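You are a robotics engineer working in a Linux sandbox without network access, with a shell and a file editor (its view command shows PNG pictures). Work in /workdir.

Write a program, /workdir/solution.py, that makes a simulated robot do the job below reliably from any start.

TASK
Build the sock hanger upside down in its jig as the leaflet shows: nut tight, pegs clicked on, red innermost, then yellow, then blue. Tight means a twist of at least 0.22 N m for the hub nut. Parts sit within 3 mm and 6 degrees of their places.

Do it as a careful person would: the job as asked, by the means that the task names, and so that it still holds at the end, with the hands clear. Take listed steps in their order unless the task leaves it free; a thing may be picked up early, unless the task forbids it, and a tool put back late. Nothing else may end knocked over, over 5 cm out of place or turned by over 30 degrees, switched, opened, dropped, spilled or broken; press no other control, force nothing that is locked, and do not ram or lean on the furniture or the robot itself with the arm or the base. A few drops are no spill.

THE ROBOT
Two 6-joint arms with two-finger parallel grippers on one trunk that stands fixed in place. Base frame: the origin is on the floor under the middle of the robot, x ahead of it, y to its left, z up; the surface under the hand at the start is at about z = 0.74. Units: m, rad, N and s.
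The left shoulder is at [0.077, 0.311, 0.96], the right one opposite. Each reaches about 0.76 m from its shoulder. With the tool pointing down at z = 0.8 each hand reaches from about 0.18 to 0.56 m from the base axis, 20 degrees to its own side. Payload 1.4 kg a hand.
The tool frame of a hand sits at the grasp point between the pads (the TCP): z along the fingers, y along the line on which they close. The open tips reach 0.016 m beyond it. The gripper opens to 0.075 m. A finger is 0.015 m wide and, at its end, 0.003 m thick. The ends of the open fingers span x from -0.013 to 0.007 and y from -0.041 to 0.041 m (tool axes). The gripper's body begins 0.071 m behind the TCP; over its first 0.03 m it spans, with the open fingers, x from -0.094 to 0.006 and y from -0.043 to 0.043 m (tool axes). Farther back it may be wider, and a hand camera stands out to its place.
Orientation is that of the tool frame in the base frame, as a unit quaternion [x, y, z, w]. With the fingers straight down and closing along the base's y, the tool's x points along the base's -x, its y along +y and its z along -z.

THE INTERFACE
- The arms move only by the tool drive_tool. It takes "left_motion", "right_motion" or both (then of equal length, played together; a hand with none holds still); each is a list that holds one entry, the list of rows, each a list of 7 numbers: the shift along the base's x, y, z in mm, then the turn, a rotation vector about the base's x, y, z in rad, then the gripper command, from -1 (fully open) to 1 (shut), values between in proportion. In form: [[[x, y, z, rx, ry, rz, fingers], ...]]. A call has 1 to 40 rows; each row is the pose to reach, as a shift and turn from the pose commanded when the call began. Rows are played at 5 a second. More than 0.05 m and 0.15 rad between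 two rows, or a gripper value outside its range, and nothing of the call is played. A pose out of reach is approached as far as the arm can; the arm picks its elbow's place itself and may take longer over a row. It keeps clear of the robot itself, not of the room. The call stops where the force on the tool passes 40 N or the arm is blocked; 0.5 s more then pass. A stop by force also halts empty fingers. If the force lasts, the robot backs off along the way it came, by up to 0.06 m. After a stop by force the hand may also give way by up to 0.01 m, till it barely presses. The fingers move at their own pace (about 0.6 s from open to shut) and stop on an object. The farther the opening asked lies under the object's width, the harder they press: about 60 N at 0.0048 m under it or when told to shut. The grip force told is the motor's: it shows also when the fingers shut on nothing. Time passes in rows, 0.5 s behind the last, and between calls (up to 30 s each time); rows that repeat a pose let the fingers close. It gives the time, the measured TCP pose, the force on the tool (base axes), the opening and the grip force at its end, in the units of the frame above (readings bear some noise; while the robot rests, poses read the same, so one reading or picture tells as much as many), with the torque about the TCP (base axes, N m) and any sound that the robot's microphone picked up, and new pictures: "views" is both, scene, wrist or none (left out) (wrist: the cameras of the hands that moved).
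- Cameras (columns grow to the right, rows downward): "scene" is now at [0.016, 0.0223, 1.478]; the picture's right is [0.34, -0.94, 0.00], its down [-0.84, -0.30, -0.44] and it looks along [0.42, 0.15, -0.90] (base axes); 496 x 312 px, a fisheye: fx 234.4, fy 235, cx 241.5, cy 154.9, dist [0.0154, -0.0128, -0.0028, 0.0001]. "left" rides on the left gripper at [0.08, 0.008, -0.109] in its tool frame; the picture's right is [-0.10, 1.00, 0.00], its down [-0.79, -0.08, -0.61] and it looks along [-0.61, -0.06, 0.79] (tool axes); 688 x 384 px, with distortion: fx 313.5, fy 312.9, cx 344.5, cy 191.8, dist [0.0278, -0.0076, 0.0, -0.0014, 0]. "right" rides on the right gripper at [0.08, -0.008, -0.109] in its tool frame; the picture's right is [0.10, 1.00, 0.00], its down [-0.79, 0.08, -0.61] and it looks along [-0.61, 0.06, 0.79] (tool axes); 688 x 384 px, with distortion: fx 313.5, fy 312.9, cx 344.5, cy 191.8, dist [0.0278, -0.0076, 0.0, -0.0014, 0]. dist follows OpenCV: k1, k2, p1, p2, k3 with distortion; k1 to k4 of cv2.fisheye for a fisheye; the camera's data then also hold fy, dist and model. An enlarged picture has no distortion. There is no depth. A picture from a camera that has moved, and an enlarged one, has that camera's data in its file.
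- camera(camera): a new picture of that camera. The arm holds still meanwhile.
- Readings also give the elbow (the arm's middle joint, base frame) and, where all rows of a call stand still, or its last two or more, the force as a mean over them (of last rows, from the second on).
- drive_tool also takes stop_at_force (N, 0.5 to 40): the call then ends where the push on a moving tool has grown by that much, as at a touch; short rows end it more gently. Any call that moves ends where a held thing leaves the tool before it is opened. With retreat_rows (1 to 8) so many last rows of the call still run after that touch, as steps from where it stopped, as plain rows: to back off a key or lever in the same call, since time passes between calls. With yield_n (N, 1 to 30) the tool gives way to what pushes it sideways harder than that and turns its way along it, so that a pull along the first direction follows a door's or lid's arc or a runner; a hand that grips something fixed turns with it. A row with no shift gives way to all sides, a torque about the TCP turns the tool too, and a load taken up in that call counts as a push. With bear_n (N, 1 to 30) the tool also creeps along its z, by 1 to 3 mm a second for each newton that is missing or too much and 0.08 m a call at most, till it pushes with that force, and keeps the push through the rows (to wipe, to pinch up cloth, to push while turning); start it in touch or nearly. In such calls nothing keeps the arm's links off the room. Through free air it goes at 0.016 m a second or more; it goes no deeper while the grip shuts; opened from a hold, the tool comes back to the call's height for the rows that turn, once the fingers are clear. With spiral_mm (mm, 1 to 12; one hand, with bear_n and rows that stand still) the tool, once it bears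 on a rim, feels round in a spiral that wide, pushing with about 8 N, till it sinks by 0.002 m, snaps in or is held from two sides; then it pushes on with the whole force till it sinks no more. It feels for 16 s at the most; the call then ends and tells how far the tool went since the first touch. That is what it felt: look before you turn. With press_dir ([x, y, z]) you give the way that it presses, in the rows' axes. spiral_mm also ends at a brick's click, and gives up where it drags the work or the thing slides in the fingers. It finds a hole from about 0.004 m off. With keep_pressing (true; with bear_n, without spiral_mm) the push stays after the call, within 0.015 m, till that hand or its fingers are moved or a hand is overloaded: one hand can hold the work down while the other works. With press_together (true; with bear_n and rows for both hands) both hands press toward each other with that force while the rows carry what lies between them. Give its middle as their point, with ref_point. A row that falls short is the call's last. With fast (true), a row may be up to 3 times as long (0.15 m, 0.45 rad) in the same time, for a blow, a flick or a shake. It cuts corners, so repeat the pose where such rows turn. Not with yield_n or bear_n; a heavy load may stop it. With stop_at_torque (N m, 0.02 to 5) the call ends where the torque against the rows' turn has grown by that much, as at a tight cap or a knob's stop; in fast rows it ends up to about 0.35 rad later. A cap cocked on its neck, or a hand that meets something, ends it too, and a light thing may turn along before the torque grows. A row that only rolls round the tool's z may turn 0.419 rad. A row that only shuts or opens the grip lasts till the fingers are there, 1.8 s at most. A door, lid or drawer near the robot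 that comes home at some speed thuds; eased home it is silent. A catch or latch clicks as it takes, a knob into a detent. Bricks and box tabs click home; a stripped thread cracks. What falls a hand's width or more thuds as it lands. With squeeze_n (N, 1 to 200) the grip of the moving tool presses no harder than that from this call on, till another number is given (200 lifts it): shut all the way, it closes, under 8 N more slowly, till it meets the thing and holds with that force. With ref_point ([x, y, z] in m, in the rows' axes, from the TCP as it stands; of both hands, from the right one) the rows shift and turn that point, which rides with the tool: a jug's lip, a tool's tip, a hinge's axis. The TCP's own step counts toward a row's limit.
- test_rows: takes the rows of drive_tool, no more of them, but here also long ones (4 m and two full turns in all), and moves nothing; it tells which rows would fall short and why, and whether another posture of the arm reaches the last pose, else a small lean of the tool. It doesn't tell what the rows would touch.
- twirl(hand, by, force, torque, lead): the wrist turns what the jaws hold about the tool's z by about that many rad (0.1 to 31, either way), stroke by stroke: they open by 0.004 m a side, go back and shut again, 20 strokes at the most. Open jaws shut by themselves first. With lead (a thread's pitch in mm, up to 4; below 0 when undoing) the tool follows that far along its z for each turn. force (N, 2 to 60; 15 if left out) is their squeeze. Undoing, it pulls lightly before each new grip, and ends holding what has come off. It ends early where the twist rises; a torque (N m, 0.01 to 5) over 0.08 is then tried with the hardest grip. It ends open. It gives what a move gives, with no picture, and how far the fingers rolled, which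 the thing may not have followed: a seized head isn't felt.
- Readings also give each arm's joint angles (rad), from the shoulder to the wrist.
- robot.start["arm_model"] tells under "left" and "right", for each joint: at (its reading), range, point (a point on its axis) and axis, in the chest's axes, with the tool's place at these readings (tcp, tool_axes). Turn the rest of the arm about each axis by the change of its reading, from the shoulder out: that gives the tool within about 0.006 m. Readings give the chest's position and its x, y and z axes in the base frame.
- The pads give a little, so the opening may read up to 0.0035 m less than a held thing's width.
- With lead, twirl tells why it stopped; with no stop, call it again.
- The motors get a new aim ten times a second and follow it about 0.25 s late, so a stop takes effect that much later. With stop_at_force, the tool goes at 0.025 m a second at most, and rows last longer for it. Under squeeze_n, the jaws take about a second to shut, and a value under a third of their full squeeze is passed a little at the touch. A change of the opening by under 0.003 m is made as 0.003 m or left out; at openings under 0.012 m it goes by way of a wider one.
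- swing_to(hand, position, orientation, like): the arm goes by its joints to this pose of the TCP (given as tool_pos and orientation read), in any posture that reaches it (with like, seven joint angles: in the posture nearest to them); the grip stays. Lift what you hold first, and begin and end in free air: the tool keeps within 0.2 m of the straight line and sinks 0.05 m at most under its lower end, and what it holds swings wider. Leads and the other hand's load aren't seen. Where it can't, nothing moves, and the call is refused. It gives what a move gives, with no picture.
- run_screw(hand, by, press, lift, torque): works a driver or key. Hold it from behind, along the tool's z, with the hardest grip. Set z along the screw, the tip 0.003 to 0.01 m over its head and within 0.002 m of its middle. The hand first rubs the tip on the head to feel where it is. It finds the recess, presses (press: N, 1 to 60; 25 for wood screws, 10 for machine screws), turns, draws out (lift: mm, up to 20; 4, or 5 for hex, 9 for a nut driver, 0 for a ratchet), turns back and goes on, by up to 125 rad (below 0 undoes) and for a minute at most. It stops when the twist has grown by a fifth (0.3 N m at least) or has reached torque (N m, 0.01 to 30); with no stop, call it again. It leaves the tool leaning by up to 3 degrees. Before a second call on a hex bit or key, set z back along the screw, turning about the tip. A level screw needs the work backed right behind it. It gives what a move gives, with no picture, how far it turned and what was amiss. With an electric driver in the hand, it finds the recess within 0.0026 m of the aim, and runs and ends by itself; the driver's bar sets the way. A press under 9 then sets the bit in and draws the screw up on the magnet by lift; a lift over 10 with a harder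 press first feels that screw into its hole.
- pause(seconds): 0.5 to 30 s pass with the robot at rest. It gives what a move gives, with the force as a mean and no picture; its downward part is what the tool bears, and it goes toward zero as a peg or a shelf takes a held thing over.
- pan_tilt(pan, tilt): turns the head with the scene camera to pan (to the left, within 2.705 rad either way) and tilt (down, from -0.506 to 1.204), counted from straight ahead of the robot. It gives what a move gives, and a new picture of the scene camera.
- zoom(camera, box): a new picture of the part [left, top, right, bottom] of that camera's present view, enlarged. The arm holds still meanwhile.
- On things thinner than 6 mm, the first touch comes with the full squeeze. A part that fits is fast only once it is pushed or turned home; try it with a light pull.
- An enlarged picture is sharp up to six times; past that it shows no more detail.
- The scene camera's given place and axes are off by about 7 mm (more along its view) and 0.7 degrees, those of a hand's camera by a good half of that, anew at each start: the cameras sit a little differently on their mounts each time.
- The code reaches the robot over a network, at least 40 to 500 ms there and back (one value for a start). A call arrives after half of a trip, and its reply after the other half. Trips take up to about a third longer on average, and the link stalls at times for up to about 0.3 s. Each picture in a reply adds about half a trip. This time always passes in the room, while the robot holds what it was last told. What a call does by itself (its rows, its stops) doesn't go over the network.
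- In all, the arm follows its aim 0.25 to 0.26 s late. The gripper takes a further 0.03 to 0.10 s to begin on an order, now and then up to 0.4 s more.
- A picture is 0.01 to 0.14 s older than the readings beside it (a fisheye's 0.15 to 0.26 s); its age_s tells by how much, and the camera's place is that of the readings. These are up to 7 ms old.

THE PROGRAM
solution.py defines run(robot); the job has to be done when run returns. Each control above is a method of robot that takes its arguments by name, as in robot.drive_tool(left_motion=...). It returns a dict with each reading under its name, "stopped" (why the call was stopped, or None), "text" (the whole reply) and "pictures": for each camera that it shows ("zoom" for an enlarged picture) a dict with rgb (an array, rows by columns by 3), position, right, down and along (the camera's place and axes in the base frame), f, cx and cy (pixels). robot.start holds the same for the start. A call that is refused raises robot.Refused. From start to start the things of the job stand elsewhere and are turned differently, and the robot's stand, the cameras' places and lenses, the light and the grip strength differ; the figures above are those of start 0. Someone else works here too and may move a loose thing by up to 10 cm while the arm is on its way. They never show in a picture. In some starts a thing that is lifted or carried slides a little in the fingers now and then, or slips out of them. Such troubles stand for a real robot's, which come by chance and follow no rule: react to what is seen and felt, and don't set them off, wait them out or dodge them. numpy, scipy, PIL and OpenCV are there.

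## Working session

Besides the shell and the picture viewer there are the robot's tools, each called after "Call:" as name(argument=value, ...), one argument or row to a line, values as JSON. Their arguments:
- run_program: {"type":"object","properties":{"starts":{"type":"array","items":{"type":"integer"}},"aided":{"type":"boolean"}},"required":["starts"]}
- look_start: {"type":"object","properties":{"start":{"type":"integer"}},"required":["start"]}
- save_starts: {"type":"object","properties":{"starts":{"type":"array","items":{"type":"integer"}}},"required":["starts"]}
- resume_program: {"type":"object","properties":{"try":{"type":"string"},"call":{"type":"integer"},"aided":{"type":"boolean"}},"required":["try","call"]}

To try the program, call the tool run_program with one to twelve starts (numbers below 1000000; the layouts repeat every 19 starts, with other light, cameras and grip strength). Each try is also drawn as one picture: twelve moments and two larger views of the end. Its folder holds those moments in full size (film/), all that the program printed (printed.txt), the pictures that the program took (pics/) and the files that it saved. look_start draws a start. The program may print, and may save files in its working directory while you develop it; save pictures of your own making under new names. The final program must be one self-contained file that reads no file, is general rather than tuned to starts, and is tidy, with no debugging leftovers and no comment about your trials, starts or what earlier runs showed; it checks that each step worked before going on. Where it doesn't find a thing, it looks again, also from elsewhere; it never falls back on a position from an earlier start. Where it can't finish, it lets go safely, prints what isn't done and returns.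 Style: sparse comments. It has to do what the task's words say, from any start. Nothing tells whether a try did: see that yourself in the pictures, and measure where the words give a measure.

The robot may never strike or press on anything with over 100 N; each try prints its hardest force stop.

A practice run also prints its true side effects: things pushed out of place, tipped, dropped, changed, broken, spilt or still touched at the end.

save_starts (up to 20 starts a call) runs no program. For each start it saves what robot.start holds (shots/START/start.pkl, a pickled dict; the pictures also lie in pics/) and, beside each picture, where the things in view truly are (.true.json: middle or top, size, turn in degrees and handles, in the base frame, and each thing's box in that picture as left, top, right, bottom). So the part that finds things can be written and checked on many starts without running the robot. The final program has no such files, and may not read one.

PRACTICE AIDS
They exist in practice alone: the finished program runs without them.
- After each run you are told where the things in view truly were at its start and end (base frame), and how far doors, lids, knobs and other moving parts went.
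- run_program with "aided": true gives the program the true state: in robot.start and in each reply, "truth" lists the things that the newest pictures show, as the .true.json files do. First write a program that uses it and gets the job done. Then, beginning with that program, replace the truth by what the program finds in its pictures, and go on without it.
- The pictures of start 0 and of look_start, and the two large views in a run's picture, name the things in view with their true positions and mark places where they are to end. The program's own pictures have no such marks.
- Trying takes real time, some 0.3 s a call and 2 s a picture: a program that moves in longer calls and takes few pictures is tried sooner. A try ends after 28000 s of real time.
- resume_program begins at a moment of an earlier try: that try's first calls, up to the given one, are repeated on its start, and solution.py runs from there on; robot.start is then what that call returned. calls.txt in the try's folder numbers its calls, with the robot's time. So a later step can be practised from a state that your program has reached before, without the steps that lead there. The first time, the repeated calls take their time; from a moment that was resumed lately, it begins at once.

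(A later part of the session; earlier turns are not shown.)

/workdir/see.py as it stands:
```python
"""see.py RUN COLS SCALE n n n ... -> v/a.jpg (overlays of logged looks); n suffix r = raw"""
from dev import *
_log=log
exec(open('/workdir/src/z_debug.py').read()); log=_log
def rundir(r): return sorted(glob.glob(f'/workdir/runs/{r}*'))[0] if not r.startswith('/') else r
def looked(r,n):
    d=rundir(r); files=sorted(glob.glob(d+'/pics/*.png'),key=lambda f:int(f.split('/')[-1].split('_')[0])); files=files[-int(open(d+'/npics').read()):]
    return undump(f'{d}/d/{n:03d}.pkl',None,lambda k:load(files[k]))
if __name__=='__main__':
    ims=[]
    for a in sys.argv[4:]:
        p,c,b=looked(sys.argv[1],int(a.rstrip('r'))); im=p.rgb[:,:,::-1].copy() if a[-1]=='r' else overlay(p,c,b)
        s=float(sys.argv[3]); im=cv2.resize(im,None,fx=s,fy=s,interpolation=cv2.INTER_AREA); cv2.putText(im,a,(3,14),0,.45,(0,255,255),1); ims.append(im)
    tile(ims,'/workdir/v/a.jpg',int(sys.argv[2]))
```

```bash
cd /workdir && wc -l src/*.py && grep -n "outline" src/*.py && cat build.py && cat tab.py
```

```text
   263 src/a_geom.py
    74 src/b_parts.py
   138 src/c_fit.py
   346 src/d_hand.py
   282 src/e_find.py
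   213 src/f_plan.py
   195 src/g_cell.py
   255 src/h_hold.py
   142 src/i_search.py
   455 src/j_job.py
    88 src/z_debug.py
  2451 total
src/a_geom.py:112:    """A union of convex solids, with points along its edges; rims are the outlines of holes.
src/a_geom.py:171:    def outline(self, eye):
src/c_fit.py:57:            i = m.outline(inv(M)[:3, 3])
src/e_find.py:134:    def outline(self):
src/e_find.py:171:        area = self.outline(kind, flat(0.45, 0, TABLE, 0) @ kind.rests[0][0])[1].sum()
src/e_find.py:183:    def outline(self, kind, T, *window):
src/e_find.py:191:        """Poses near the seed whose outline is filled with the kind's paint, best first."""
src/e_find.py:200:            whole, inside = self.outline(kind, T, np.array(seed) - k * half, (2 * half + 1,) * 2, 1 / k)
src/e_find.py:215:        whole, inside = self.outline(kind, T)
src/g_cell.py:17:    """How far the points lie beyond the outline of a region, seen from above."""
src/g_cell.py:75:        self.table = survey.outline()
src/j_job.py:83:            outline = apply(T, SKINS[thing.model]) * [1, 1, 0] + (TABLE + 1.4 * WIDE) * UP
src/j_job.py:84:            if outline[:, 0].min() > 0.21 and room.depth(outline, WIDE) < 0 \
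src/j_job.py:85:                    and outside(self.laid_out, outline).max() < 0.04 and outside(self.table, outline).max() < -0.04:
import glob,sys,re
src=''.join(open(f).read() for f in sorted(glob.glob('src/[a-y]_*.py')))
if 'final' in sys.argv:
    src=''.join(l for l in src.splitlines(True) if '# DEBUG' not in l)
else:
    src+='\n'+open('src/z_debug.py').read()
    for a in sys.argv[1:]: src+='\n'+open(a).read()
open('solution.py','w').write(src)
from see import *
import dev
dev.log=lambda *a:0
def first(d):
    c,pics=offline(d); c.scene_view=lambda:Survey(pics,c.scene_fix@pics[0].told); c.first_survey(); return c
if __name__=='__main__':
  for d in sys.argv[1:]:
    c=first(d); P=c.table[:,:2]; P=P[np.lexsort((P[:,1],P[:,0]>.5))]; print(d,(P/MM).astype(int).tolist(),int(np.linalg.norm(P[0]-P[1])/MM),'margin',int(-outside(c.table,c.laid_out).max()/MM),len(c.things),flush=True)
```

```bash
cd /workdir && cat src/i_search.py && cat src/z_debug.py
```

```text
# ---------------------------------------------------------------- looking for what is missing

View = namedtuple('View', 'pictures camera hiders evidence ray marks')
NOOKS = [np.array([x, y, TABLE]) for x in (0.17, 0.48) for y in (-0.42, -0.14, 0.14, 0.42)]


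def locate(kind, views, spot):
    """The pose, however it lies, of a thing whose paint shows near the spot in several views; or None."""
    model, rng = kind.model, np.random.default_rng(0)
    points = rng.permutation(SKINS[model])[:90] - model.centre

    def cover(turns, places):
        X = np.einsum('nij,kj->nki', turns.as_matrix(), points) + places[:, None]
        score = -100 * np.maximum(0, TABLE - MM - X[..., 2].min(1))
        for view in views:
            picture = view.pictures[0]
            uv = picture.project(apply(inv(view.camera), X.reshape(-1, 3))).reshape(len(X), -1, 2)
            blur = 0.2 * model.radius * picture.f[0] / np.linalg.norm(spot - view.camera[:3, 3])
            explained = [1 / (1 + (((uv - mark) ** 2).sum(2).min(1) / blur ** 2) ** 2) for mark in view.marks]
            score += (picture.sample(view.evidence, uv).mean(1) + 2 * np.mean(explained, axis=0) - 2) / len(views)
        return score

    rests = Rotation.from_matrix(rng.choice([T[:3, :3] for T, _ in kind.rests], 7000))
    turns = Rotation.concatenate([Rotation.from_quat(rng.normal(size=(7000, 4))), Rotation.from_rotvec(np.outer(range(7000), UP)) * rests])
    places = spot + rng.normal(0, 0.15 * model.radius, (14000, 3))
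    places[:, 2] = np.maximum(places[:, 2], TABLE - (turns.as_matrix()[:, 2] @ points.T).min(1))
    best = cover(turns, places).reshape(40, 350).argmax(1) + 350 * np.arange(40)
    for size in np.geomspace(0.12, 0.015, 8):
        parents = np.repeat(best, 40)
        noise = rng.normal(0, size, (len(parents), 6)) * (np.arange(len(parents)) % 40 > 0)[:, None]
        turns, places = turns[parents] * Rotation.from_rotvec(2 * noise[:, :3]), places[parents] + model.radius * noise[:, 3:]
        best = cover(turns, places).reshape(40, 40).argmax(1) + 40 * np.arange(40)
    found = []
    for R, place in zip(turns[best].as_matrix(), places[best]):
        body, edges = Body([(model, pose(-model.centre))], pose(place, R), spread(4, 4, 4, 12, 12, 12)), []
        for reaches, view in product(((12, 9, 7), (5, 4, 3)), views):
            fit(view.pictures, view.camera, spread(0.3, 0.3, 0.3, 0.05, 0.05, 0.05), [body, view.hiders], reaches)
            body.prior, body.cov = body.T, body.post + spread(*[reaches[0] / 30] * 3, *[reaches[0] / 6] * 3)
            edges.append((body.match * body.seen, body.seen + 10))
        paint = cover(Rotation.from_matrix([body.T[:3, :3]]), body.T[None, :3, 3])[0]
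        (matched, seen), T = np.sum(edges[-len(views):], axis=0), body.T @ pose(-model.centre)
        found.append((matched / seen + 0.4 * paint, matched, T, kind.at_rest(T)))
    score, _, T, lying = max(found, key=lambda f: f[0] + 0.15 * np.log(1 + f[1]) + 0.08 * (f[3] is not None))
    log(f'  LOCATED {kind.name} {score:.2f}', apply(T, model.centre) / MM, 'up', T[2, :3], 'rest', lying is not None, np.sort([f[0] for f in found])[::-1][:8])  # DEBUG
    return None if score < 0.55 else T if lying is None else lying


class Seeker(Handler):
    def patches(self, kind, picture, camera, hiders, spot, reach):
        """Where a picture shows paint of the kind that no known thing explains: a map (-1 to 1), and each patch's ray and pixels."""
        def cover(parts):
            return grown(shadow(picture, camera, parts, ALONE), 3) > 0

        rays = picture.rays(np.indices((picture.w, picture.h)).T) @ camera[:3, :3].T
        far = (spot[2] - camera[2, 3]) / np.minimum(rays[:, 2], -0.01)
        ground = camera[:3, 3] + rays * far[:, None]
        near = (np.linalg.norm(ground - spot, axis=1) < reach) & (outside(self.table, ground) < 0)
        for solid in self.board:
            near &= ~Model([solid / MM], step=100).hides(camera[:3, 3], ground, 6 * MM)
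        near = near.reshape(picture.h, -1) & ~cover(hiders + [(t.model, t.T) for t in self.things if t.kind.paints == kind.paints])
        known = cover([(t.model, t.T) for t in self.things])
        if (near & ~known).sum() < 500:
            return None, []
        paint = (paint_map(picture, near & ~known)[kind.paints[0]] & near).astype(np.uint8)
        paint = cv2.morphologyEx(cv2.morphologyEx(paint, cv2.MORPH_OPEN, square(3)), cv2.MORPH_CLOSE, square(5))
        _, labels, stats, centres = cv2.connectedComponentsWithStats(paint)
        at = np.round(centres[1:]).astype(int) @ [1, picture.w]
        areas = stats[1:, cv2.CC_STAT_AREA] * (far[at] / picture.f[0] / MM) ** 2
        evidence = np.select([paint > 0, ~near, known], [1, -0.2, -0.6], -1).astype(np.float32)
        found = [(unit(rays[at[k]]), self.rng.choice(np.argwhere(labels.T == k + 1), 30)) for k in np.argsort(-areas) if 130 < areas[k] < 6000]
        return cv2.GaussianBlur(evidence, (0, 0), 1.5), found

    def sightings(self, kind, spot, far, count):
        """Looks at a spot from several sides; yields the views that show something of the kind there."""
        hands = sorted(self.hands, key=lambda h: np.linalg.norm(h.chain.points[0] - spot))
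        stands = ((hand, q) for hand in hands for q in self.viewpoints(hand, spot, far, count))
        for hand, q in islice(stands, count):
            try:
                self.use(hand)
                self.go(hand, q)
            except Trouble:
                continue
            pictures, camera, _ = self.look(hand, [], [], spot)
            own = [(m, hand.tool() @ T) for m, T in hand.parts()]
            evidence, found = self.patches(kind, pictures[0], camera, own, spot, 2 * far - 0.3)
            log('  sighting', kind.name, spot / MM, len(found))  # DEBUG
            if found:
                yield View(pictures, camera, Body(own + [(t.model, t.T) for t in self.things], ALONE, weight=0), evidence, *found[0])

    def examine(self, kind, spot):
        """Measures a thing that lies near the spot, and adds it to those known."""
        views = list(islice(self.sightings(kind, spot, 0.22, 4), 2))
        if len(views) < 2:
            return False
        across = [np.eye(3) - np.outer(v.ray, v.ray) for v in views]
        crossing = spot + np.linalg.solve(sum(across) + 0.001 * np.eye(3), sum(A @ (v.camera[:3, 3] - spot) for A, v in zip(across, views)))
        keep_views(kind, views, crossing)  # DEBUG
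        T = locate(kind, views, crossing)
        if T is not None:
            self.things.append(Thing(kind, T))
            log('   ', truth(self.things[-1]))  # DEBUG
        return T is not None

    def search(self, kind, survey):
        """Looks with the hands' cameras: first where the survey hints at something, then where it can't see."""
        room = self.room()
        found = self.patches(kind, survey.view, survey.camera, [(LEDGE, ALONE)], self.jig.T[:3, 3], 1)[1]
        if any(self.examine(kind, room.meet(survey.camera[:3, 3], ray)) for ray, _ in found[:3]):
            return True
        return any(self.examine(kind, room.meet(view.camera[:3, 3], view.ray))
                   for nook in NOOKS for view in self.sightings(kind, nook, 0.28, 2))

    def survey_again(self, doubted=None):
        """Keeps the loose things that still lie where they did, and looks for the others."""
        self.use(None)
        survey = self.scene_view()
        survey.board()
        survey.register(self.structure())
        survey.explain(self.structure().parts, np.eye(4))
        for rack in self.named('rack', False):
            pegs = [t for t in self.things if t.stand is rack]
            kind = Kind('rack', RACK, rack.kind.paints, [(0, 0, 360)], [(PEG, inv(rack.T) @ t.T) for t in pegs])
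            if not survey.confirms(kind, rack.T):
                for _, T in survey.find({kind: 1}):
                    for t in pegs + [rack]:
                        t.T = T @ inv(rack.T) @ t.T
        self.things = [t for t in self.things if t.fixed or t.model is RACK or t is not doubted
                       and (survey.peg_colour(t.T) in t.kind.paints if t.stand else survey.confirms(t.kind, t.T))]
        kept = len(self.things)
        self.collect(survey)
        show_survey(survey, self.things)  # DEBUG
        for thing in self.things[kept:]:
            usual = thing.model is HOOK or thing.model is not PEG and lean_of(thing.T) < 0.1
            if not usual or doubted and thing.kind is doubted.kind:
                self.things.remove(thing)
                if not self.examine(thing.kind, apply(thing.T, thing.model.centre)):
                    self.things.append(thing)
        for kind, count in self.missing().items():
            while count and self.search(kind, survey):
                count -= 1
import pickle,json,time,os
np.set_printoptions(precision=2, suppress=True, linewidth=200)
def mmdeg(v): return np.round(np.array(v)/np.repeat([MM,DEG],3),2)
CAP=[5400]; DROPS={}; SHOWN=[0]; ROBOT=[None]; T_REAL=time.time()
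def overlay(picture,camera,bodies):
    im=picture.rgb[:,:,::-1].copy()
    ws=[b.weight for b in bodies]
    for b in bodies: b.weight=1
    for b,e,w in zip(bodies,edge_points(picture,camera,bodies),ws):
        b.weight=w
        if not len(e): continue
        M=b.in_camera(camera); d=e[:,3:6]*e[:,6:]*.25
        for p,q in zip(picture.project(apply(M,e[:,:3]-d)),picture.project(apply(M,e[:,:3]+d))):
            cv2.line(im,tuple((p*16).astype(int)),tuple((q*16).astype(int)),(0,255,0) if b.cov is not None else (255,0,255) if w else (200,200,0),1,cv2.LINE_AA,4)
    return im
def _ids():
    ids={id(m):k for k,m in dict(JIG=JIG,HOOK=HOOK,HUB=HUB,ARM=ARM,NUT=NUT,PEG=PEG,RACK=RACK,PALM=PALM).items()}
    ids.update({id(m):f'F{k}' for k,m in FINGERS.items()})
    ids.update({id(k):'K'+n for n,k in KINDS.items()})
    return ids
def dump(o,path):
    ids=_ids()
    class P(pickle.Pickler):
        def persistent_id(s,o):
            if isinstance(o,type) and globals().get(o.__name__) is o and o.__module__==Job.__module__: return 'C'+o.__name__
            if isinstance(o,Counted): return 'ROBOT0'
            if isinstance(o,Picture): return 'P%d'%getattr(o,'index',-1)
            if isinstance(o,dict) and 'pictures' in o: return 'D%f'%o.get('clock',0)
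            return ids.get(id(o))
    with open(path,'wb') as f: P(f).dump(o)
def undump(path,robot=None,pic=lambda k:k):
    class U(pickle.Unpickler):
        def persistent_load(s,k):
            if k=='ROBOT0': return robot
            if k in globals(): return globals()[k]
            return KINDS[k[1:]] if k[0]=='K' else FINGERS[int(k[1:])] if k[0]=='F' else pic(int(k[1:])) if k[0]=='P' else {'clock':float(k[1:])} if k[0]=='D' else globals()[k[1:]]
    return U(open(path,'rb')).load()
def show(picture,camera,bodies,name):
    SHOWN[0]+=1
    os.makedirs('d',exist_ok=True)
    dump((picture,camera,bodies),f'd/{SHOWN[0]:03d}.pkl')
def log(*a):
    with open('log.txt','a') as f: print(f'[{ROBOT[0].calls if ROBOT[0] else 0}/{SHOWN[0]}]',*a,file=f)
def trace(hand,steps,options):
    with open('trace.txt','a') as f: print(json.dumps(dict(call=ROBOT[0].calls,side=hand.side,aims=np.round(steps[-4:],4).tolist(),n=len(steps),q0=hand.before.round(4).tolist(),q=hand.q.round(4).tolist(),f=hand.force.tolist(),tq=hand.reply[hand.side+'_wrist_torque'],grip=hand.grip,op=hand.opening,t=hand.reply['clock'],o=str(options),held=hand.held.name if hand.held else '',by=__import__('sys')._getframe(2).f_code.co_name)),file=f)
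def truth(thing=None,near=None):
    L=[t for t in ROBOT[0].truth if thing is None or thing.name.split()[-1] in t['name'].split()[-1]]
    if not L: return ''
    c=apply(thing.T,thing.model.centre) if near is None else near
    t=min(L,key=lambda t:np.linalg.norm(t['centre']-c)); return f"TRUE {t['centre']} yaw {t['yaw']} tilt {t['tilt']} mine {np.round(c*1000,1)}"
def save(job,name):
    dump(job,f'state_{name}.pkl'); log('SAVED',name,'call',job.robot.calls,'sim',job.robot.clock,'real',round(time.time()-T_REAL),'cpu',round(time.process_time()))
def restore(robot,path):
    job=undump(path,robot); job.robot=robot
    for h in job.hands: h.robot=robot
    return job
class Counted:
    def __init__(s,r,calls=0): s.r=r; s.calls=calls; s.start=r.start; s.Refused=r.Refused; s.truth=[]; s.clock=0; s.pics=0; ROBOT[0]=s
    def __getattr__(s,k):
        f=getattr(s.r,k)
        def g(**a):
            if time.time()-T_REAL>CAP[0]: CAP[0]+=400; raise Hopeless('debug time cap')
            x=f(**a); s.calls+=1; s.clock=x.get('clock',s.clock)
            if x.get('truth'): s.truth=x['truth']['things'] if isinstance(x['truth'],dict) else x['truth']
            for p in x.get('pictures',{}).values(): p['index']=s.pics; s.pics+=1; open('npics','w').write(str(s.pics))
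            t=[l for l in x.get('text','').split('\n') if l and not l.startswith(('clock','left_','right_','chest','head','left joints','right joints'))]
            if t and k not in ('camera','zoom','pan_tilt'): log('    TEXT',k,t)
            return x
        return g
def show_survey(survey,things):
    im=overlay(survey.view,survey.camera,[Body(t.model,t.T) for t in things])
    cv2.imwrite(f'survey_{ROBOT[0].calls}.jpg',im)
def last_look(job):
    job.robot.pan_tilt(pan=0.0,tilt=1.05)
    p=Picture(job.robot.camera(camera='scene')['pictures']['scene']); u,v=p.project(apply(inv(p.told),job.jig.T[:3,3]+.11*UP))[0].astype(int).tolist()
    cv2.imwrite('end.jpg',job.robot.zoom(camera='scene',box=[u-65,v-60,u+65,v+60])['pictures']['zoom']['rgb'][:,:,::-1])
    save(job,'end')
def keep_views(kind,views,spot):
    dump((kind,[(v.pictures,v.camera,v.hiders,v.evidence.astype(np.float16),v.ray,v.marks) for v in views],spot),f'views_{ROBOT[0].calls}.pkl')
def mishap(job,hand):
    thing=hand.held; plan=DROPS.get(thing.name)
    if not plan or getattr(thing,'seen_by_test',0) or (thing.model is PEG and lean_of(thing.T)>.1) or (thing.model is PEG and thing.T[2,3]<TABLE+.008): return
    if not plan.pop(0): return
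    rng=np.random.default_rng(job.robot.calls)
    job.back_off(hand,np.r_[rng.normal(0,.004,2),rng.uniform(0,.045)])
    log('TESTDROP',thing.name,hand.tool()[:3,3]/MM)
    hand.held=None; hand.set_grip(min(FULL_OPEN,thing.grasp.width+.008)); job.back_off(hand,.04*UP)
    raise Lost('test drop')
```

```bash
cd /workdir && cat src/j_job.py
```

```text
# ---------------------------------------------------------------- planning the moves

class Seat:
    """How a part goes on: its mouth engages so many mm above its place, and the hand comes in from `rise` mm above."""

    def __init__(self, mouth, lift, rise, tolerance, doubt):
        self.mouth, self.lift, self.rise = np.array(mouth) * MM, lift * MM, rise * MM
        self.tolerance, self.doubt = np.array(tolerance), spread(*doubt)


SEATS = {HOOK: Seat((0, 0, -63), 63, 80, (1.2, 0.7, 2.5, 1, 1.5, 1), (0.8, 0.6, 0.15, 0.2, 0.2, 1)),
         HUB: Seat((0, 0, 0), 28, 44, (0.45, 0.45, 2, 1, 1, 0.8), (0.7, 0.7, 0.15, 0.3, 0.3, 2)),
         ARM: Seat((ARM_HOLE, 0, 0), 10, 28, (0.5, 0.5, 2, 1.2, 0.8, 0.5), (0.5, 0.5, 0.15, 0.4, 0.1, 0.2)),
         NUT: Seat((0, 0, 0), 12, 30, (0.45, 0.45, 2, 0.8, 0.8, 10), (0.5, 0.5, 0.3, 0.3, 0.3, 1)),
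         PEG: Seat((0, 0, 0), 9, 26, (0.5, 0.5, 2, 1.2, 1.2, 1.5), (0.5, 0.5, 0.3, 0.5, 0.5, 2))}
Way = namedtuple('Way', 'cost away which')


def cheapest(options):
    return min(options, key=lambda option: option[0])


class Planner(Seeker):
    def __init__(self, robot):
        super().__init__(robot)
        self.tried, self.target = Counter(), None

    def holds(self, model, makeshift=False):
        return list(product(self.hands, GRASPS[model] + MAKESHIFTS.get(model, []) * makeshift))

    def stations(self, room, model, poses, holds, rise=0.03):
        """The best way for each hand and grasp that can serve one of the poses."""
        found = {}
        for hand, grasp in holds:
            ways = [Way(*way, k) for k, T in enumerate(poses) for way in [station(hand, room, T, grasp, model, rise)] if way]
            if ways:
                found[hand, grasp] = cheapest(ways)
        return found

    def picks(self, thing, makeshift=False, without=()):
        ways = self.stations(self.room(thing, *without), thing.model, alike(thing.model, thing.T), self.holds(thing.model, makeshift))
        return {hold: way._replace(cost=way.cost + hold[1].cost + 0.5 * self.tried[hold] ** 2) for hold, way in ways.items()}

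    def blind(self, hand, grasp, model):
        """Whether the hand's camera misses the mouth of a part that is held this way."""
        back = inv(grasp.T @ hand.lens)
        X = apply(back, [SEATS[model].mouth - 0.004 * UP])
        return abs(X[0, 1] / X[0, 2]) > 0.58 or not unhidden(X, [(m, back @ grasp.T @ T) for m, T in hand.parts(grasp.width)])[0]

    def choose(self, things, puts):
        """Pairs things with places, whose stations are given; returns the next thing, place, hold and pick, or None."""
        picks = [self.picks(t) for t in things]
        costs, holds = np.full((len(picks), len(puts)), 50.0), {}
        for (i, pick), (j, put) in product(enumerate(picks), enumerate(puts)):
            for hold in filter(put.get, pick):
                cost = pick[hold].cost + put[hold].cost + 0.7 * self.blind(*hold, things[i].model)
                if cost < costs[i, j]:
                    costs[i, j], holds[i, j] = cost, hold
        pairs = [p for p in zip(*linear_sum_assignment(costs)) if p in holds]
        if not pairs:
            return None
        i, j = min(pairs, key=lambda p: (holds[p][0] is not self.active, -costs[p]))
        return things[i], j, holds[i, j], picks[i][holds[i, j]]

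    def take(self, thing, hold, way):
        thing.T = alike(thing.model, thing.T)[way.which]
        self.tried[hold] += 1
        self.target = thing
        self.use(hold[0])
        self.pick(hold[0], thing, hold[1])

    def free_spots(self, thing, room, count):
        """Poses in which to let the thing go on a bare part of the table, each with the pose that it will come to."""
        upright = thing.kind.rests[0][0]
        rests = [(T, T) for T, _ in thing.kind.rests[:2]] if thing.model in (HOOK, PEG) else [(upright, upright)]
        if thing.model is ARM:
            rests += [(shift(z=0.002) @ resting(ARM, roll), upright) for roll in (-33, 33)]
        for k in range(count):
            x, y, yaw = self.rng.uniform((0.22, -0.55, 0), (0.56, 0.55, 2 * np.pi))
            T, settled = (flat(x, y, TABLE, yaw) @ rest for rest in rests[k % len(rests)])
            outline = apply(T, SKINS[thing.model]) * [1, 1, 0] + (TABLE + 1.4 * WIDE) * UP
            if outline[:, 0].min() > 0.21 and room.depth(outline, WIDE) < 0 \
                    and outside(self.laid_out, outline).max() < 0.04 and outside(self.table, outline).max() < -0.04:
                yield T, settled

    def detour(self, thing, puts, shun=None):
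        """Lays a thing down so that it can be taken in a way that brings it to one of the places."""
        model, room = thing.model, self.room(thing)
        picks = dict(sorted(self.picks(thing, True).items(), key=lambda pick: pick[1].cost)[:40])
        useful = [hold for hold in self.holds(model) if any(hold in put for put in puts)]
        options = []
        for T, settled in self.free_spots(thing, room, 4000 if picks else 0):
            if shun and np.linalg.norm(T[:2, 3] - shun.T[:2, 3]) < 0.16:
                continue
            ways = self.stations(room, model, alike(model, T), [(hand, grasp.seated) for hand, grasp in picks])
            first = [(pick.cost + way.cost, hold, way) for hold, pick in picks.items() for way in [ways.get((hold[0], hold[1].seated))] if way]
            if first:
                cost, hold, way = cheapest(first)
                then = [pick.cost + h[1].cost + min(put[h].cost for put in puts if h in put)
                        for h, pick in self.stations(room, model, alike(model, settled), useful).items()]
                cost += 2 * (not np.allclose(T, settled)) + (min(then) + 3 / len(then) if then else 50)
                options.append((cost, hold, alike(model, T)[way.which], way.away, settled))
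            if sum(o[0] < 50 for o in options) > 12 or len(options) > 150:
                break
        if not options:
            return False
        cost, hold, T, away, settled = cheapest(options)
        log('DETOUR', thing.name, hold[0].side, round(cost, 1), T[:3, 3] / MM, 'lean', lean_of(T) / DEG, len(options), 'at', hold[1].T[:3, 3] / MM, 'way', hold[1].T[:3, 2], round(hold[1].cost, 1))  # DEBUG
        self.take(thing, hold, picks[hold])
        self.lay_down(hold[0], T, away)
        thing.T = settled
        return True

    def make_room(self, thing):
        """Moves one of the loose parts that keep the hands from a thing."""
        spot = apply(thing.T, thing.model.centre)
        others = [t for t in self.things if t is not thing and not t.fixed and t.model is not RACK
                  and np.linalg.norm(t.T[:2, 3] - spot[:2]) < 0.1 + t.model.radius]
        groups = (group for n in range(len(others)) for group in combinations(others, n + 1) if self.picks(thing, True, group))
        return any(self.detour(other, [], shun=thing) for other in next(groups, ()))

    def put_aside(self, hand):
        """Lays down what the hand holds, however it sits in the fingers."""
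        thing, room, options = hand.held, self.room(), []
        thing.grasp = Grasp(inv(thing.in_hand), thing.grasp.width / MM, 10)
        fingers = apply(thing.grasp.T, hand_skin(thing.grasp.opening))
        for k, (T, settled) in enumerate(self.free_spots(thing, room, 6000)):
            tip = self.rng.normal(0, 0.2 * (k % 4), 3)
            T = T @ turn(*tip)
            low = apply(T, SKINS[thing.model])[:, 2].min()
            drop = max(0, low - apply(T, fingers)[:, 2].min() + 1.5 * MM)
            T = shift(z=TABLE - low + drop) @ T
            way = station(hand, room, T, thing.grasp, thing.model)
            if way:
                askew = np.linalg.norm(T[2, :3] - settled[2, :3])
                options.append((way[0] + 6 * askew + 200 * drop + 2 * np.linalg.norm(T[:2, 3] - hand.tool()[:2, 3]), T, way[1]))
        if not options:
            raise Trouble(f'there is no place to lay the {thing.name} down')
        log('ASIDE', thing.name, cheapest(options)[0], cheapest(options)[1][:3, 2:].T, len(options))  # DEBUG
        self.lay_down(hand, *cheapest(options)[1:])


# ---------------------------------------------------------------- the job

HOOK_LEVEL, HUB_LEVEL, ARM_LEVEL, TOP_LEVEL = (TABLE + z * MM for z in (78, 83, 87, 99))
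PITCH = 1.25 * MM
NUT_TWIST = 0.42
HOPS = [(0, 0)] * 2 + [p[:2] for p in circle(1.3, 0, n=5)] + [p[:2] for p in circle(2.4, 0, n=5)]


def quarter(k):
    return turn(z=k * np.pi / 2)


class Job(Planner):
    def prepare(self):
        for hand in self.hands:
            known = self.find_fingers(hand)
            hand.follow([PARKED])
            if not known:
                self.find_fingers(hand)
        self.first_survey()
        for hand in self.hands[::-1]:
            self.use(hand)
            self.calibrate(hand)
        if any(self.missing().values()):
            self.survey_again()

    # ------------------------------------------------------------ where the parts go

    def on_stem(self, z, yaw):
        return flat(*apply(self.named('hook', True)[0].T, [0, 0, 0.03])[:2], z, yaw)

    def arm_place(self, hub, k):
        cradle = apply(self.jig.T @ quarter(k), [0.16, 0, 0])
        pins = [apply(hub.T @ quarter(j), np.array([HUB_PIN, 0, 14]) * MM) for j in range(4)]
        pin = min(pins, key=lambda p: np.linalg.norm(p - cradle))
        return flat(*pin[:2], ARM_LEVEL, np.arctan2(*(cradle - pin)[1::-1])) @ shift(x=-ARM_HOLE * MM)

    def peg_place(self, arm, stud, k):
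        return flat(*apply(arm.T, np.array([stud, 0, 20]) * MM)[:2], TOP_LEVEL, yaw_of(arm.T)) @ quarter(k)

    def places(self, name):
        """For each place of such a part: the part under it, and functions that give its equivalent poses."""
        yaws = yaw_of(self.jig.T) + np.arange(4) * np.pi / 2
        if name == 'hook':
            return [(None, [partial(flat, *self.jig.T[:2, 3], HOOK_LEVEL, yaw) for yaw in yaws[::2]])]
        if name == 'hub':
            return [(hook, [partial(self.on_stem, HUB_LEVEL, yaw) for yaw in yaws]) for hook in self.named('hook', True)]
        if name == 'arm':
            return [(hub, [partial(self.arm_place, hub, k)]) for hub in self.named('hub', True) for k in range(4)]
        if name == 'nut':
            poses = [partial(self.on_stem, TOP_LEVEL, yaw_of(T)) for T in alike(NUT, np.eye(4))]
            return [(hook, poses) for hook in self.named('hook', True)]
        stud = STUDS[PEG_COLOURS.index(name.split()[0])]
        return [(arm, [partial(self.peg_place, arm, stud, k) for k in (0, 2)]) for arm in self.named('arm', True)]

    # ------------------------------------------------------------ putting a part on

    def look_at_seat(self, hand, base, close=None):
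        """Measures the part that the next one goes on."""
        if base is None:
            self.look(hand, [], [], close)
            return
        body = Body(base.model, base.T, base.doubt)
        self.look(hand, [body], [base], close)
        if body.match > 0.45:
            base.T, base.doubt = body.T, body.post + 0.05 * SEATS[base.model].doubt

    def engage(self, hand, place, base, away):
        """Brings the held part's mouth onto what it goes on, and presses it home."""
        thing, room = hand.held, self.room()
        model, seat = thing.model, SEATS[thing.model]
        for attempt, hop in enumerate(HOPS):
            def aim(ease):
                if not station(hand, room, place(), Grasp(inv(thing.in_hand), thing.grasp.width / MM, 6), model, seat.rise, 0):
                    raise Trouble(f'the {thing.name} has slid too far in the fingers')
                return self.aim_at(hand, shift(*np.array(hop) * MM) @ place(), seat.mouth, seat.lift, (3 + ease) * MM, ease * seat.tolerance)

            if base:
                base.doubt = SEATS[base.model].doubt
            spot = apply(shift(z=seat.lift) @ place(), seat.mouth)
            if attempt < 2:
                hover = pose(away) @ place()
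                peep = attempt or model in (HUB, NUT)
                self.carry(hand, self.peephole(hand, hover, spot) if peep else hover)
                self.look_at_seat(hand, base, apply(hand.tool(), [0, 0, 0.03]) if model is HOOK else spot if peep else None)
            aim(3)
            for _ in range(3):
                self.look_at_seat(hand, base, spot)
                if aim(1) < 4:
                    break
            self.sink(hand, place(), seat.mouth, seat.lift - 4 * MM)
            if self.click_on(hand, place()) if model is PEG else self.slide_on(hand, place()):
                return
            log('  MISSED')  # DEBUG
            self.back_off(hand, max(0.012, seat.lift + 6 * MM - self.height(hand, place(), seat.mouth)) * UP)
        raise Trouble(f'the {thing.name} would not go on')

    def slide_on(self, hand, goal):
        model = hand.held.model
        seat = SEATS[model]
        sunk = seat.lift - self.press(hand, goal, seat.mouth, seat.lift - 6 * MM, 2)
        if model is NUT:
            return sunk > 2.3 * MM
        return sunk > 3.5 * MM and self.press(hand, goal, seat.mouth, 0, 3) < 4.5 * MM

    def click_on(self, hand, goal):
        for force, height in ((7, 3), (14, -2), (21, -2), (27, -2), (33, -2)):
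            left = self.press(hand, goal, np.zeros(3), height * MM, force)
            aside = np.linalg.norm(self.offset(hand, goal)[:2])
            if 'snap' in hand.reply['text']:
                return True
            if aside > 4 * MM or left > (5.5 if aside > 1.7 * MM else 7.9 if force < 10 else 6.5) * MM:
                return False
        return left < 0

    def sits(self, thing, goal):
        off = np.abs(untwist(inv(goal) @ thing.T)) / np.repeat([MM, DEG], 3)
        return (off < [3.5, 3.5, 4 if thing.model is HOOK else 2.2, 4.5, 4.5, 360 if thing.model is NUT else 6]).all()

    def check(self, hand, thing, goal):
        """Looks whether a part that has been let go sits in its place; in doubt, from other sides too."""
        centre, bodies, stands = apply(goal, thing.model.centre), [], [None]
        for q in stands:
            if q is not None:
                self.go(hand, q)
            body = Body(thing.model, goal, spread(1, 1, 2, 2, 2, 3))
            self.look(hand, [body], [thing], centre)
            off, thing.T = untwist(inv(goal) @ body.T), body.T
            log('  PLACED', thing.name, mmdeg(off), round(body.match, 2), round(body.seen), truth(thing))  # DEBUG
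            if body.match > 0.45 and self.sits(thing, goal):
                sure = SEATS[thing.model].doubt * 4
                thing.T, thing.fixed = goal @ twist(sure @ np.linalg.solve(sure + body.post, off) * [1, 1, 0, 0, 0, 1]), True
                return
            bodies.append(body)
            if q is None:
                stands += self.viewpoints(hand, goal[:3, 3] + 0.01 * UP, 0.22, 2)
        body = max(bodies, key=lambda b: b.match)
        thing.T = body.T
        raise (Trouble if body.match > 0.55 else Lost)(f'the {thing.name} does not sit in its place')

    def mount(self, name, places):
        model, things = KINDS[name].model, self.named(name, False)
        astray = [t for t in things if t.T[2, 3] > HOOK_LEVEL - 0.01]
        for thing, (_, poses) in product(astray, places):
            if model is not NUT and any(self.sits(thing, f()) for f in poses):
                thing.fixed = True
                return
        room = self.room(*astray)
        puts = [self.sweeps(room, [f() for f in poses]) if model is NUT else
                self.stations(room, model, [f() for f in poses], self.holds(model), SEATS[model].rise) for _, poses in places]
        things = astray or things
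        plan = self.choose(things, puts)
        if plan is None:
            self.target = things[0]
            if not (any(self.detour(thing, puts) for thing in things) or any(map(self.make_room, things))):
                raise Lost(f'the {name} lies where it cannot be taken')
            return
        thing, j, hold, pick = plan
        hand, put, (base, poses) = hold[0], puts[j][hold], places[j]
        first, span = put.which if model is NUT else (put.which, 0)
        place = poses[first]
        log('MOUNT', name, hand.side, 'from', thing.T[:2, 3] / MM, 'to', place()[:2, 3] / MM, 'costs %.1f %.1f' % (pick.cost, put.cost), 'at', hold[1].T[:3, 3] / MM, 'tilt', round(np.arccos(-hold[1].T[2, 2]) / DEG))  # DEBUG
        if model is NUT and astray and np.linalg.norm(thing.T[:2, 3] - place()[:2, 3]) < 3 * MM and lean_of(thing.T) < 5 * DEG:
            thing.T, thing.grasp = flat(*thing.T[:3, 3], yaw_of(place())), hold[1]
            self.use(hand)
            self.reach(hand, thing, thing.grasp)
        else:
            self.take(thing, hold, pick)
            self.engage(hand, place, base, put.away)
            thing.fixed = model is PEG and 'snap' in hand.reply['text']
            self.let_go(hand)
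            self.tried[hold] -= 1
        if model is NUT:
            self.screw_down(hand, thing, yaw_of(place()), span)
        self.back_off(hand, 0.035 * UP)
        if thing.fixed:
            thing.T = place()
        else:
            self.check(hand, thing, place())

    # ------------------------------------------------------------ the nut

    def sweeps(self, room, poses):
        """Ways to work the nut; each tells at which pose its stroke begins, and how long that is."""
        found = {}
        for hand, grasp in self.holds(NUT):
            ways = [station(hand, room, T, grasp, NUT, SEATS[NUT].rise) for T in poses] * 2
            rolls = [way and hand.solve(T @ grasp.T)[5] for way, T in zip(ways, poses * 2)]
            options = [Way(max(w[0] for w in ways[k:k + n + 1]) + 20 / n, ways[k][1], (k, n * 2 * np.pi / len(poses)))
                       for k, n in product(range(len(poses)), range(3, 13))
                       if all(ways[k:k + n + 1]) and np.abs(np.diff(rolls[k:k + n + 1])).max() < 1]
            if options:
                found[hand, grasp] = cheapest(options)
        return found

    def arc(self, hand, nut, yaws, drop=0.0):
        """Joint way points that take the fingers round the nut."""
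        path, q = [], hand.q
        for yaw, z in np.linspace((yaws[0], 0), (yaws[1], -drop), 2 + int(abs(yaws[1] - yaws[0]) / 0.055)):
            q = hand.solve(flat(*nut.T[:3, 3] + z * UP, yaw) @ nut.grasp.T, q, slack=-0.02)
            if q is None:
                raise Trouble('a pose is out of reach')
            path.append(q)
        return path

    def come_round(self, hand, nut, yaw, span, to):
        """Opens the fingers, which stand somewhere on the stroke, and turns them to another yaw."""
        middle = yaw - span / 2
        now = middle + wrap(yaw_of(hand.tool() @ inv(nut.grasp.T)) - middle)
        log('  stroke', round((yaw - now) / DEG), 'opening', hand.opening, mmdeg(untwist(inv(flat(*nut.T[:3, 3], now)) @ hand.tool() @ inv(nut.grasp.T))))  # DEBUG
        hand.relax()
        hand.set_grip(nut.grasp.opening, squeeze_n=200)
        hand.follow(self.arc(hand, nut, (now, to)), 0.04)

    def tighten(self, hand, nut, yaw, span):
        """Turns on in small steps with the hardest grip, till the wrist's give shows the twist."""
        hand.align(np.eye(4), flat(*nut.T[:3, 3], yaw) @ nut.grasp.T, (1, 1, 1.2, 1.5, 1.5, 5), 4)
        hand.set_grip(0)
        path = self.arc(hand, nut, (yaw, yaw - span))
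        for before, q in zip(path, path[1:]):
            lead = hand.leading(np.where(np.abs(q - before) > 0.004, q - before, 0))
            hand.play([q + lead] * 2)
            torque = STIFFNESS[5] * abs(q[5] - hand.q[5])
            log('  twist', round(torque, 2), hand.reply[hand.side + '_wrist_torque'], hand.opening)  # DEBUG
            if torque > NUT_TWIST:
                return True
        return False

    def screw_down(self, hand, nut, yaw, span):
        nut.T = self.on_stem(min(nut.T[2, 3], TOP_LEVEL + 8 * MM), 0)
        last = np.inf
        for stroke in range(int(70 / span)):
            drop = min(PITCH * span / (2 * np.pi), nut.T[2, 3] - TOP_LEVEL)
            hand.set_grip(0, squeeze_n=14)
            stopped = hand.follow(self.arc(hand, nut, (yaw, yaw - span), drop), 0.033, push=-2.5 * UP, stop_at_torque=0.1)
            nut.T[2, 3] -= drop
            self.come_round(hand, nut, yaw, span, yaw)
            if stopped or stroke % 3 == 0:
                body = Body(NUT, nut.T, spread(1, 1, 3, 2, 2, 1))
                self.look(hand, [body], [nut], nut.T[:3, 3])
                if body.match < 0.4 or lean_of(body.T) > 5 * DEG:
                    self.back_off(hand, 0.035 * UP)
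                    raise Lost('the nut did not stay on the stem')
                z = body.T[2, 3]
                log('  nut z', round((z - TOP_LEVEL) / MM, 2), truth(nut))  # DEBUG
                nut.T = flat(*body.T[:2, 3], max(z, TOP_LEVEL), 0)
                if z < TOP_LEVEL + 1.2 * MM and (stopped or z > last - 0.4 * MM):
                    tight = self.tighten(hand, nut, yaw, min(span, 0.9))
                    if tight:
                        hand.relax()
                        hand.set_grip(nut.grasp.opening)
                        return
                    self.come_round(hand, nut, yaw, span, yaw)
                last = z
        raise Trouble('the nut does not get tight')

    # ------------------------------------------------------------ the whole of it

    def free_hand(self):
        """Returns whether something had to be laid down."""
        held = self.active and self.active.held
        if held:
            self.put_aside(self.active)
        return bool(held)

    def mount_all(self, name):
        troubles = []
        for turns_left in range(PARTS[name] + 14, -1, -1):
            places = [(base, poses) for base, poses in self.places(name)
                      if all(np.linalg.norm(t.T[:2, 3] - poses[0]()[:2, 3]) > 0.01 for t in self.named(name, True))]
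            if not places:
                return
            if not turns_left:
                raise Hopeless(troubles[-1] if troubles else f'a {name} could not be brought to its place')
            try:
                if self.free_hand() or troubles and isinstance(troubles[-1], Lost):
                    self.survey_again(self.target if len(troubles) % 2 == 0 else None)
                if not self.named(name, False):
                    self.survey_again()
                if not self.named(name, False):
                    raise Hopeless(f'no {name} was found')
                self.mount(name, places)
                troubles = []
            except Trouble as trouble:
                troubles.append(trouble)
                log('TROUBLE', type(trouble).__name__, trouble)  # DEBUG
            save(self, self.robot.calls)  # DEBUG

    def stand_clear(self):
        for _ in range(3):
            try:
                self.free_hand()
                return self.use(None)
            except (Trouble, self.robot.Refused) as trouble:
                print(f'While clearing the hands: {trouble}.')


def run(robot):
    robot = Counted(robot)  # DEBUG
    job = Job(robot)
    try:
        job.prepare()
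        save(job, robot.calls)  # DEBUG
        for name in PARTS:
            job.mount_all(name)
        print('The sock hanger is built.')
    except (Trouble, Hopeless, robot.Refused) as trouble:
        left = [f'{n - len(job.named(name, True))} x {name}' for name, n in PARTS.items() if len(job.named(name, True)) < n]
        print(f'Stopped because {trouble}. Not fitted: {", ".join(left)}.')
    job.stand_clear()
    last_look(job)  # DEBUG
```

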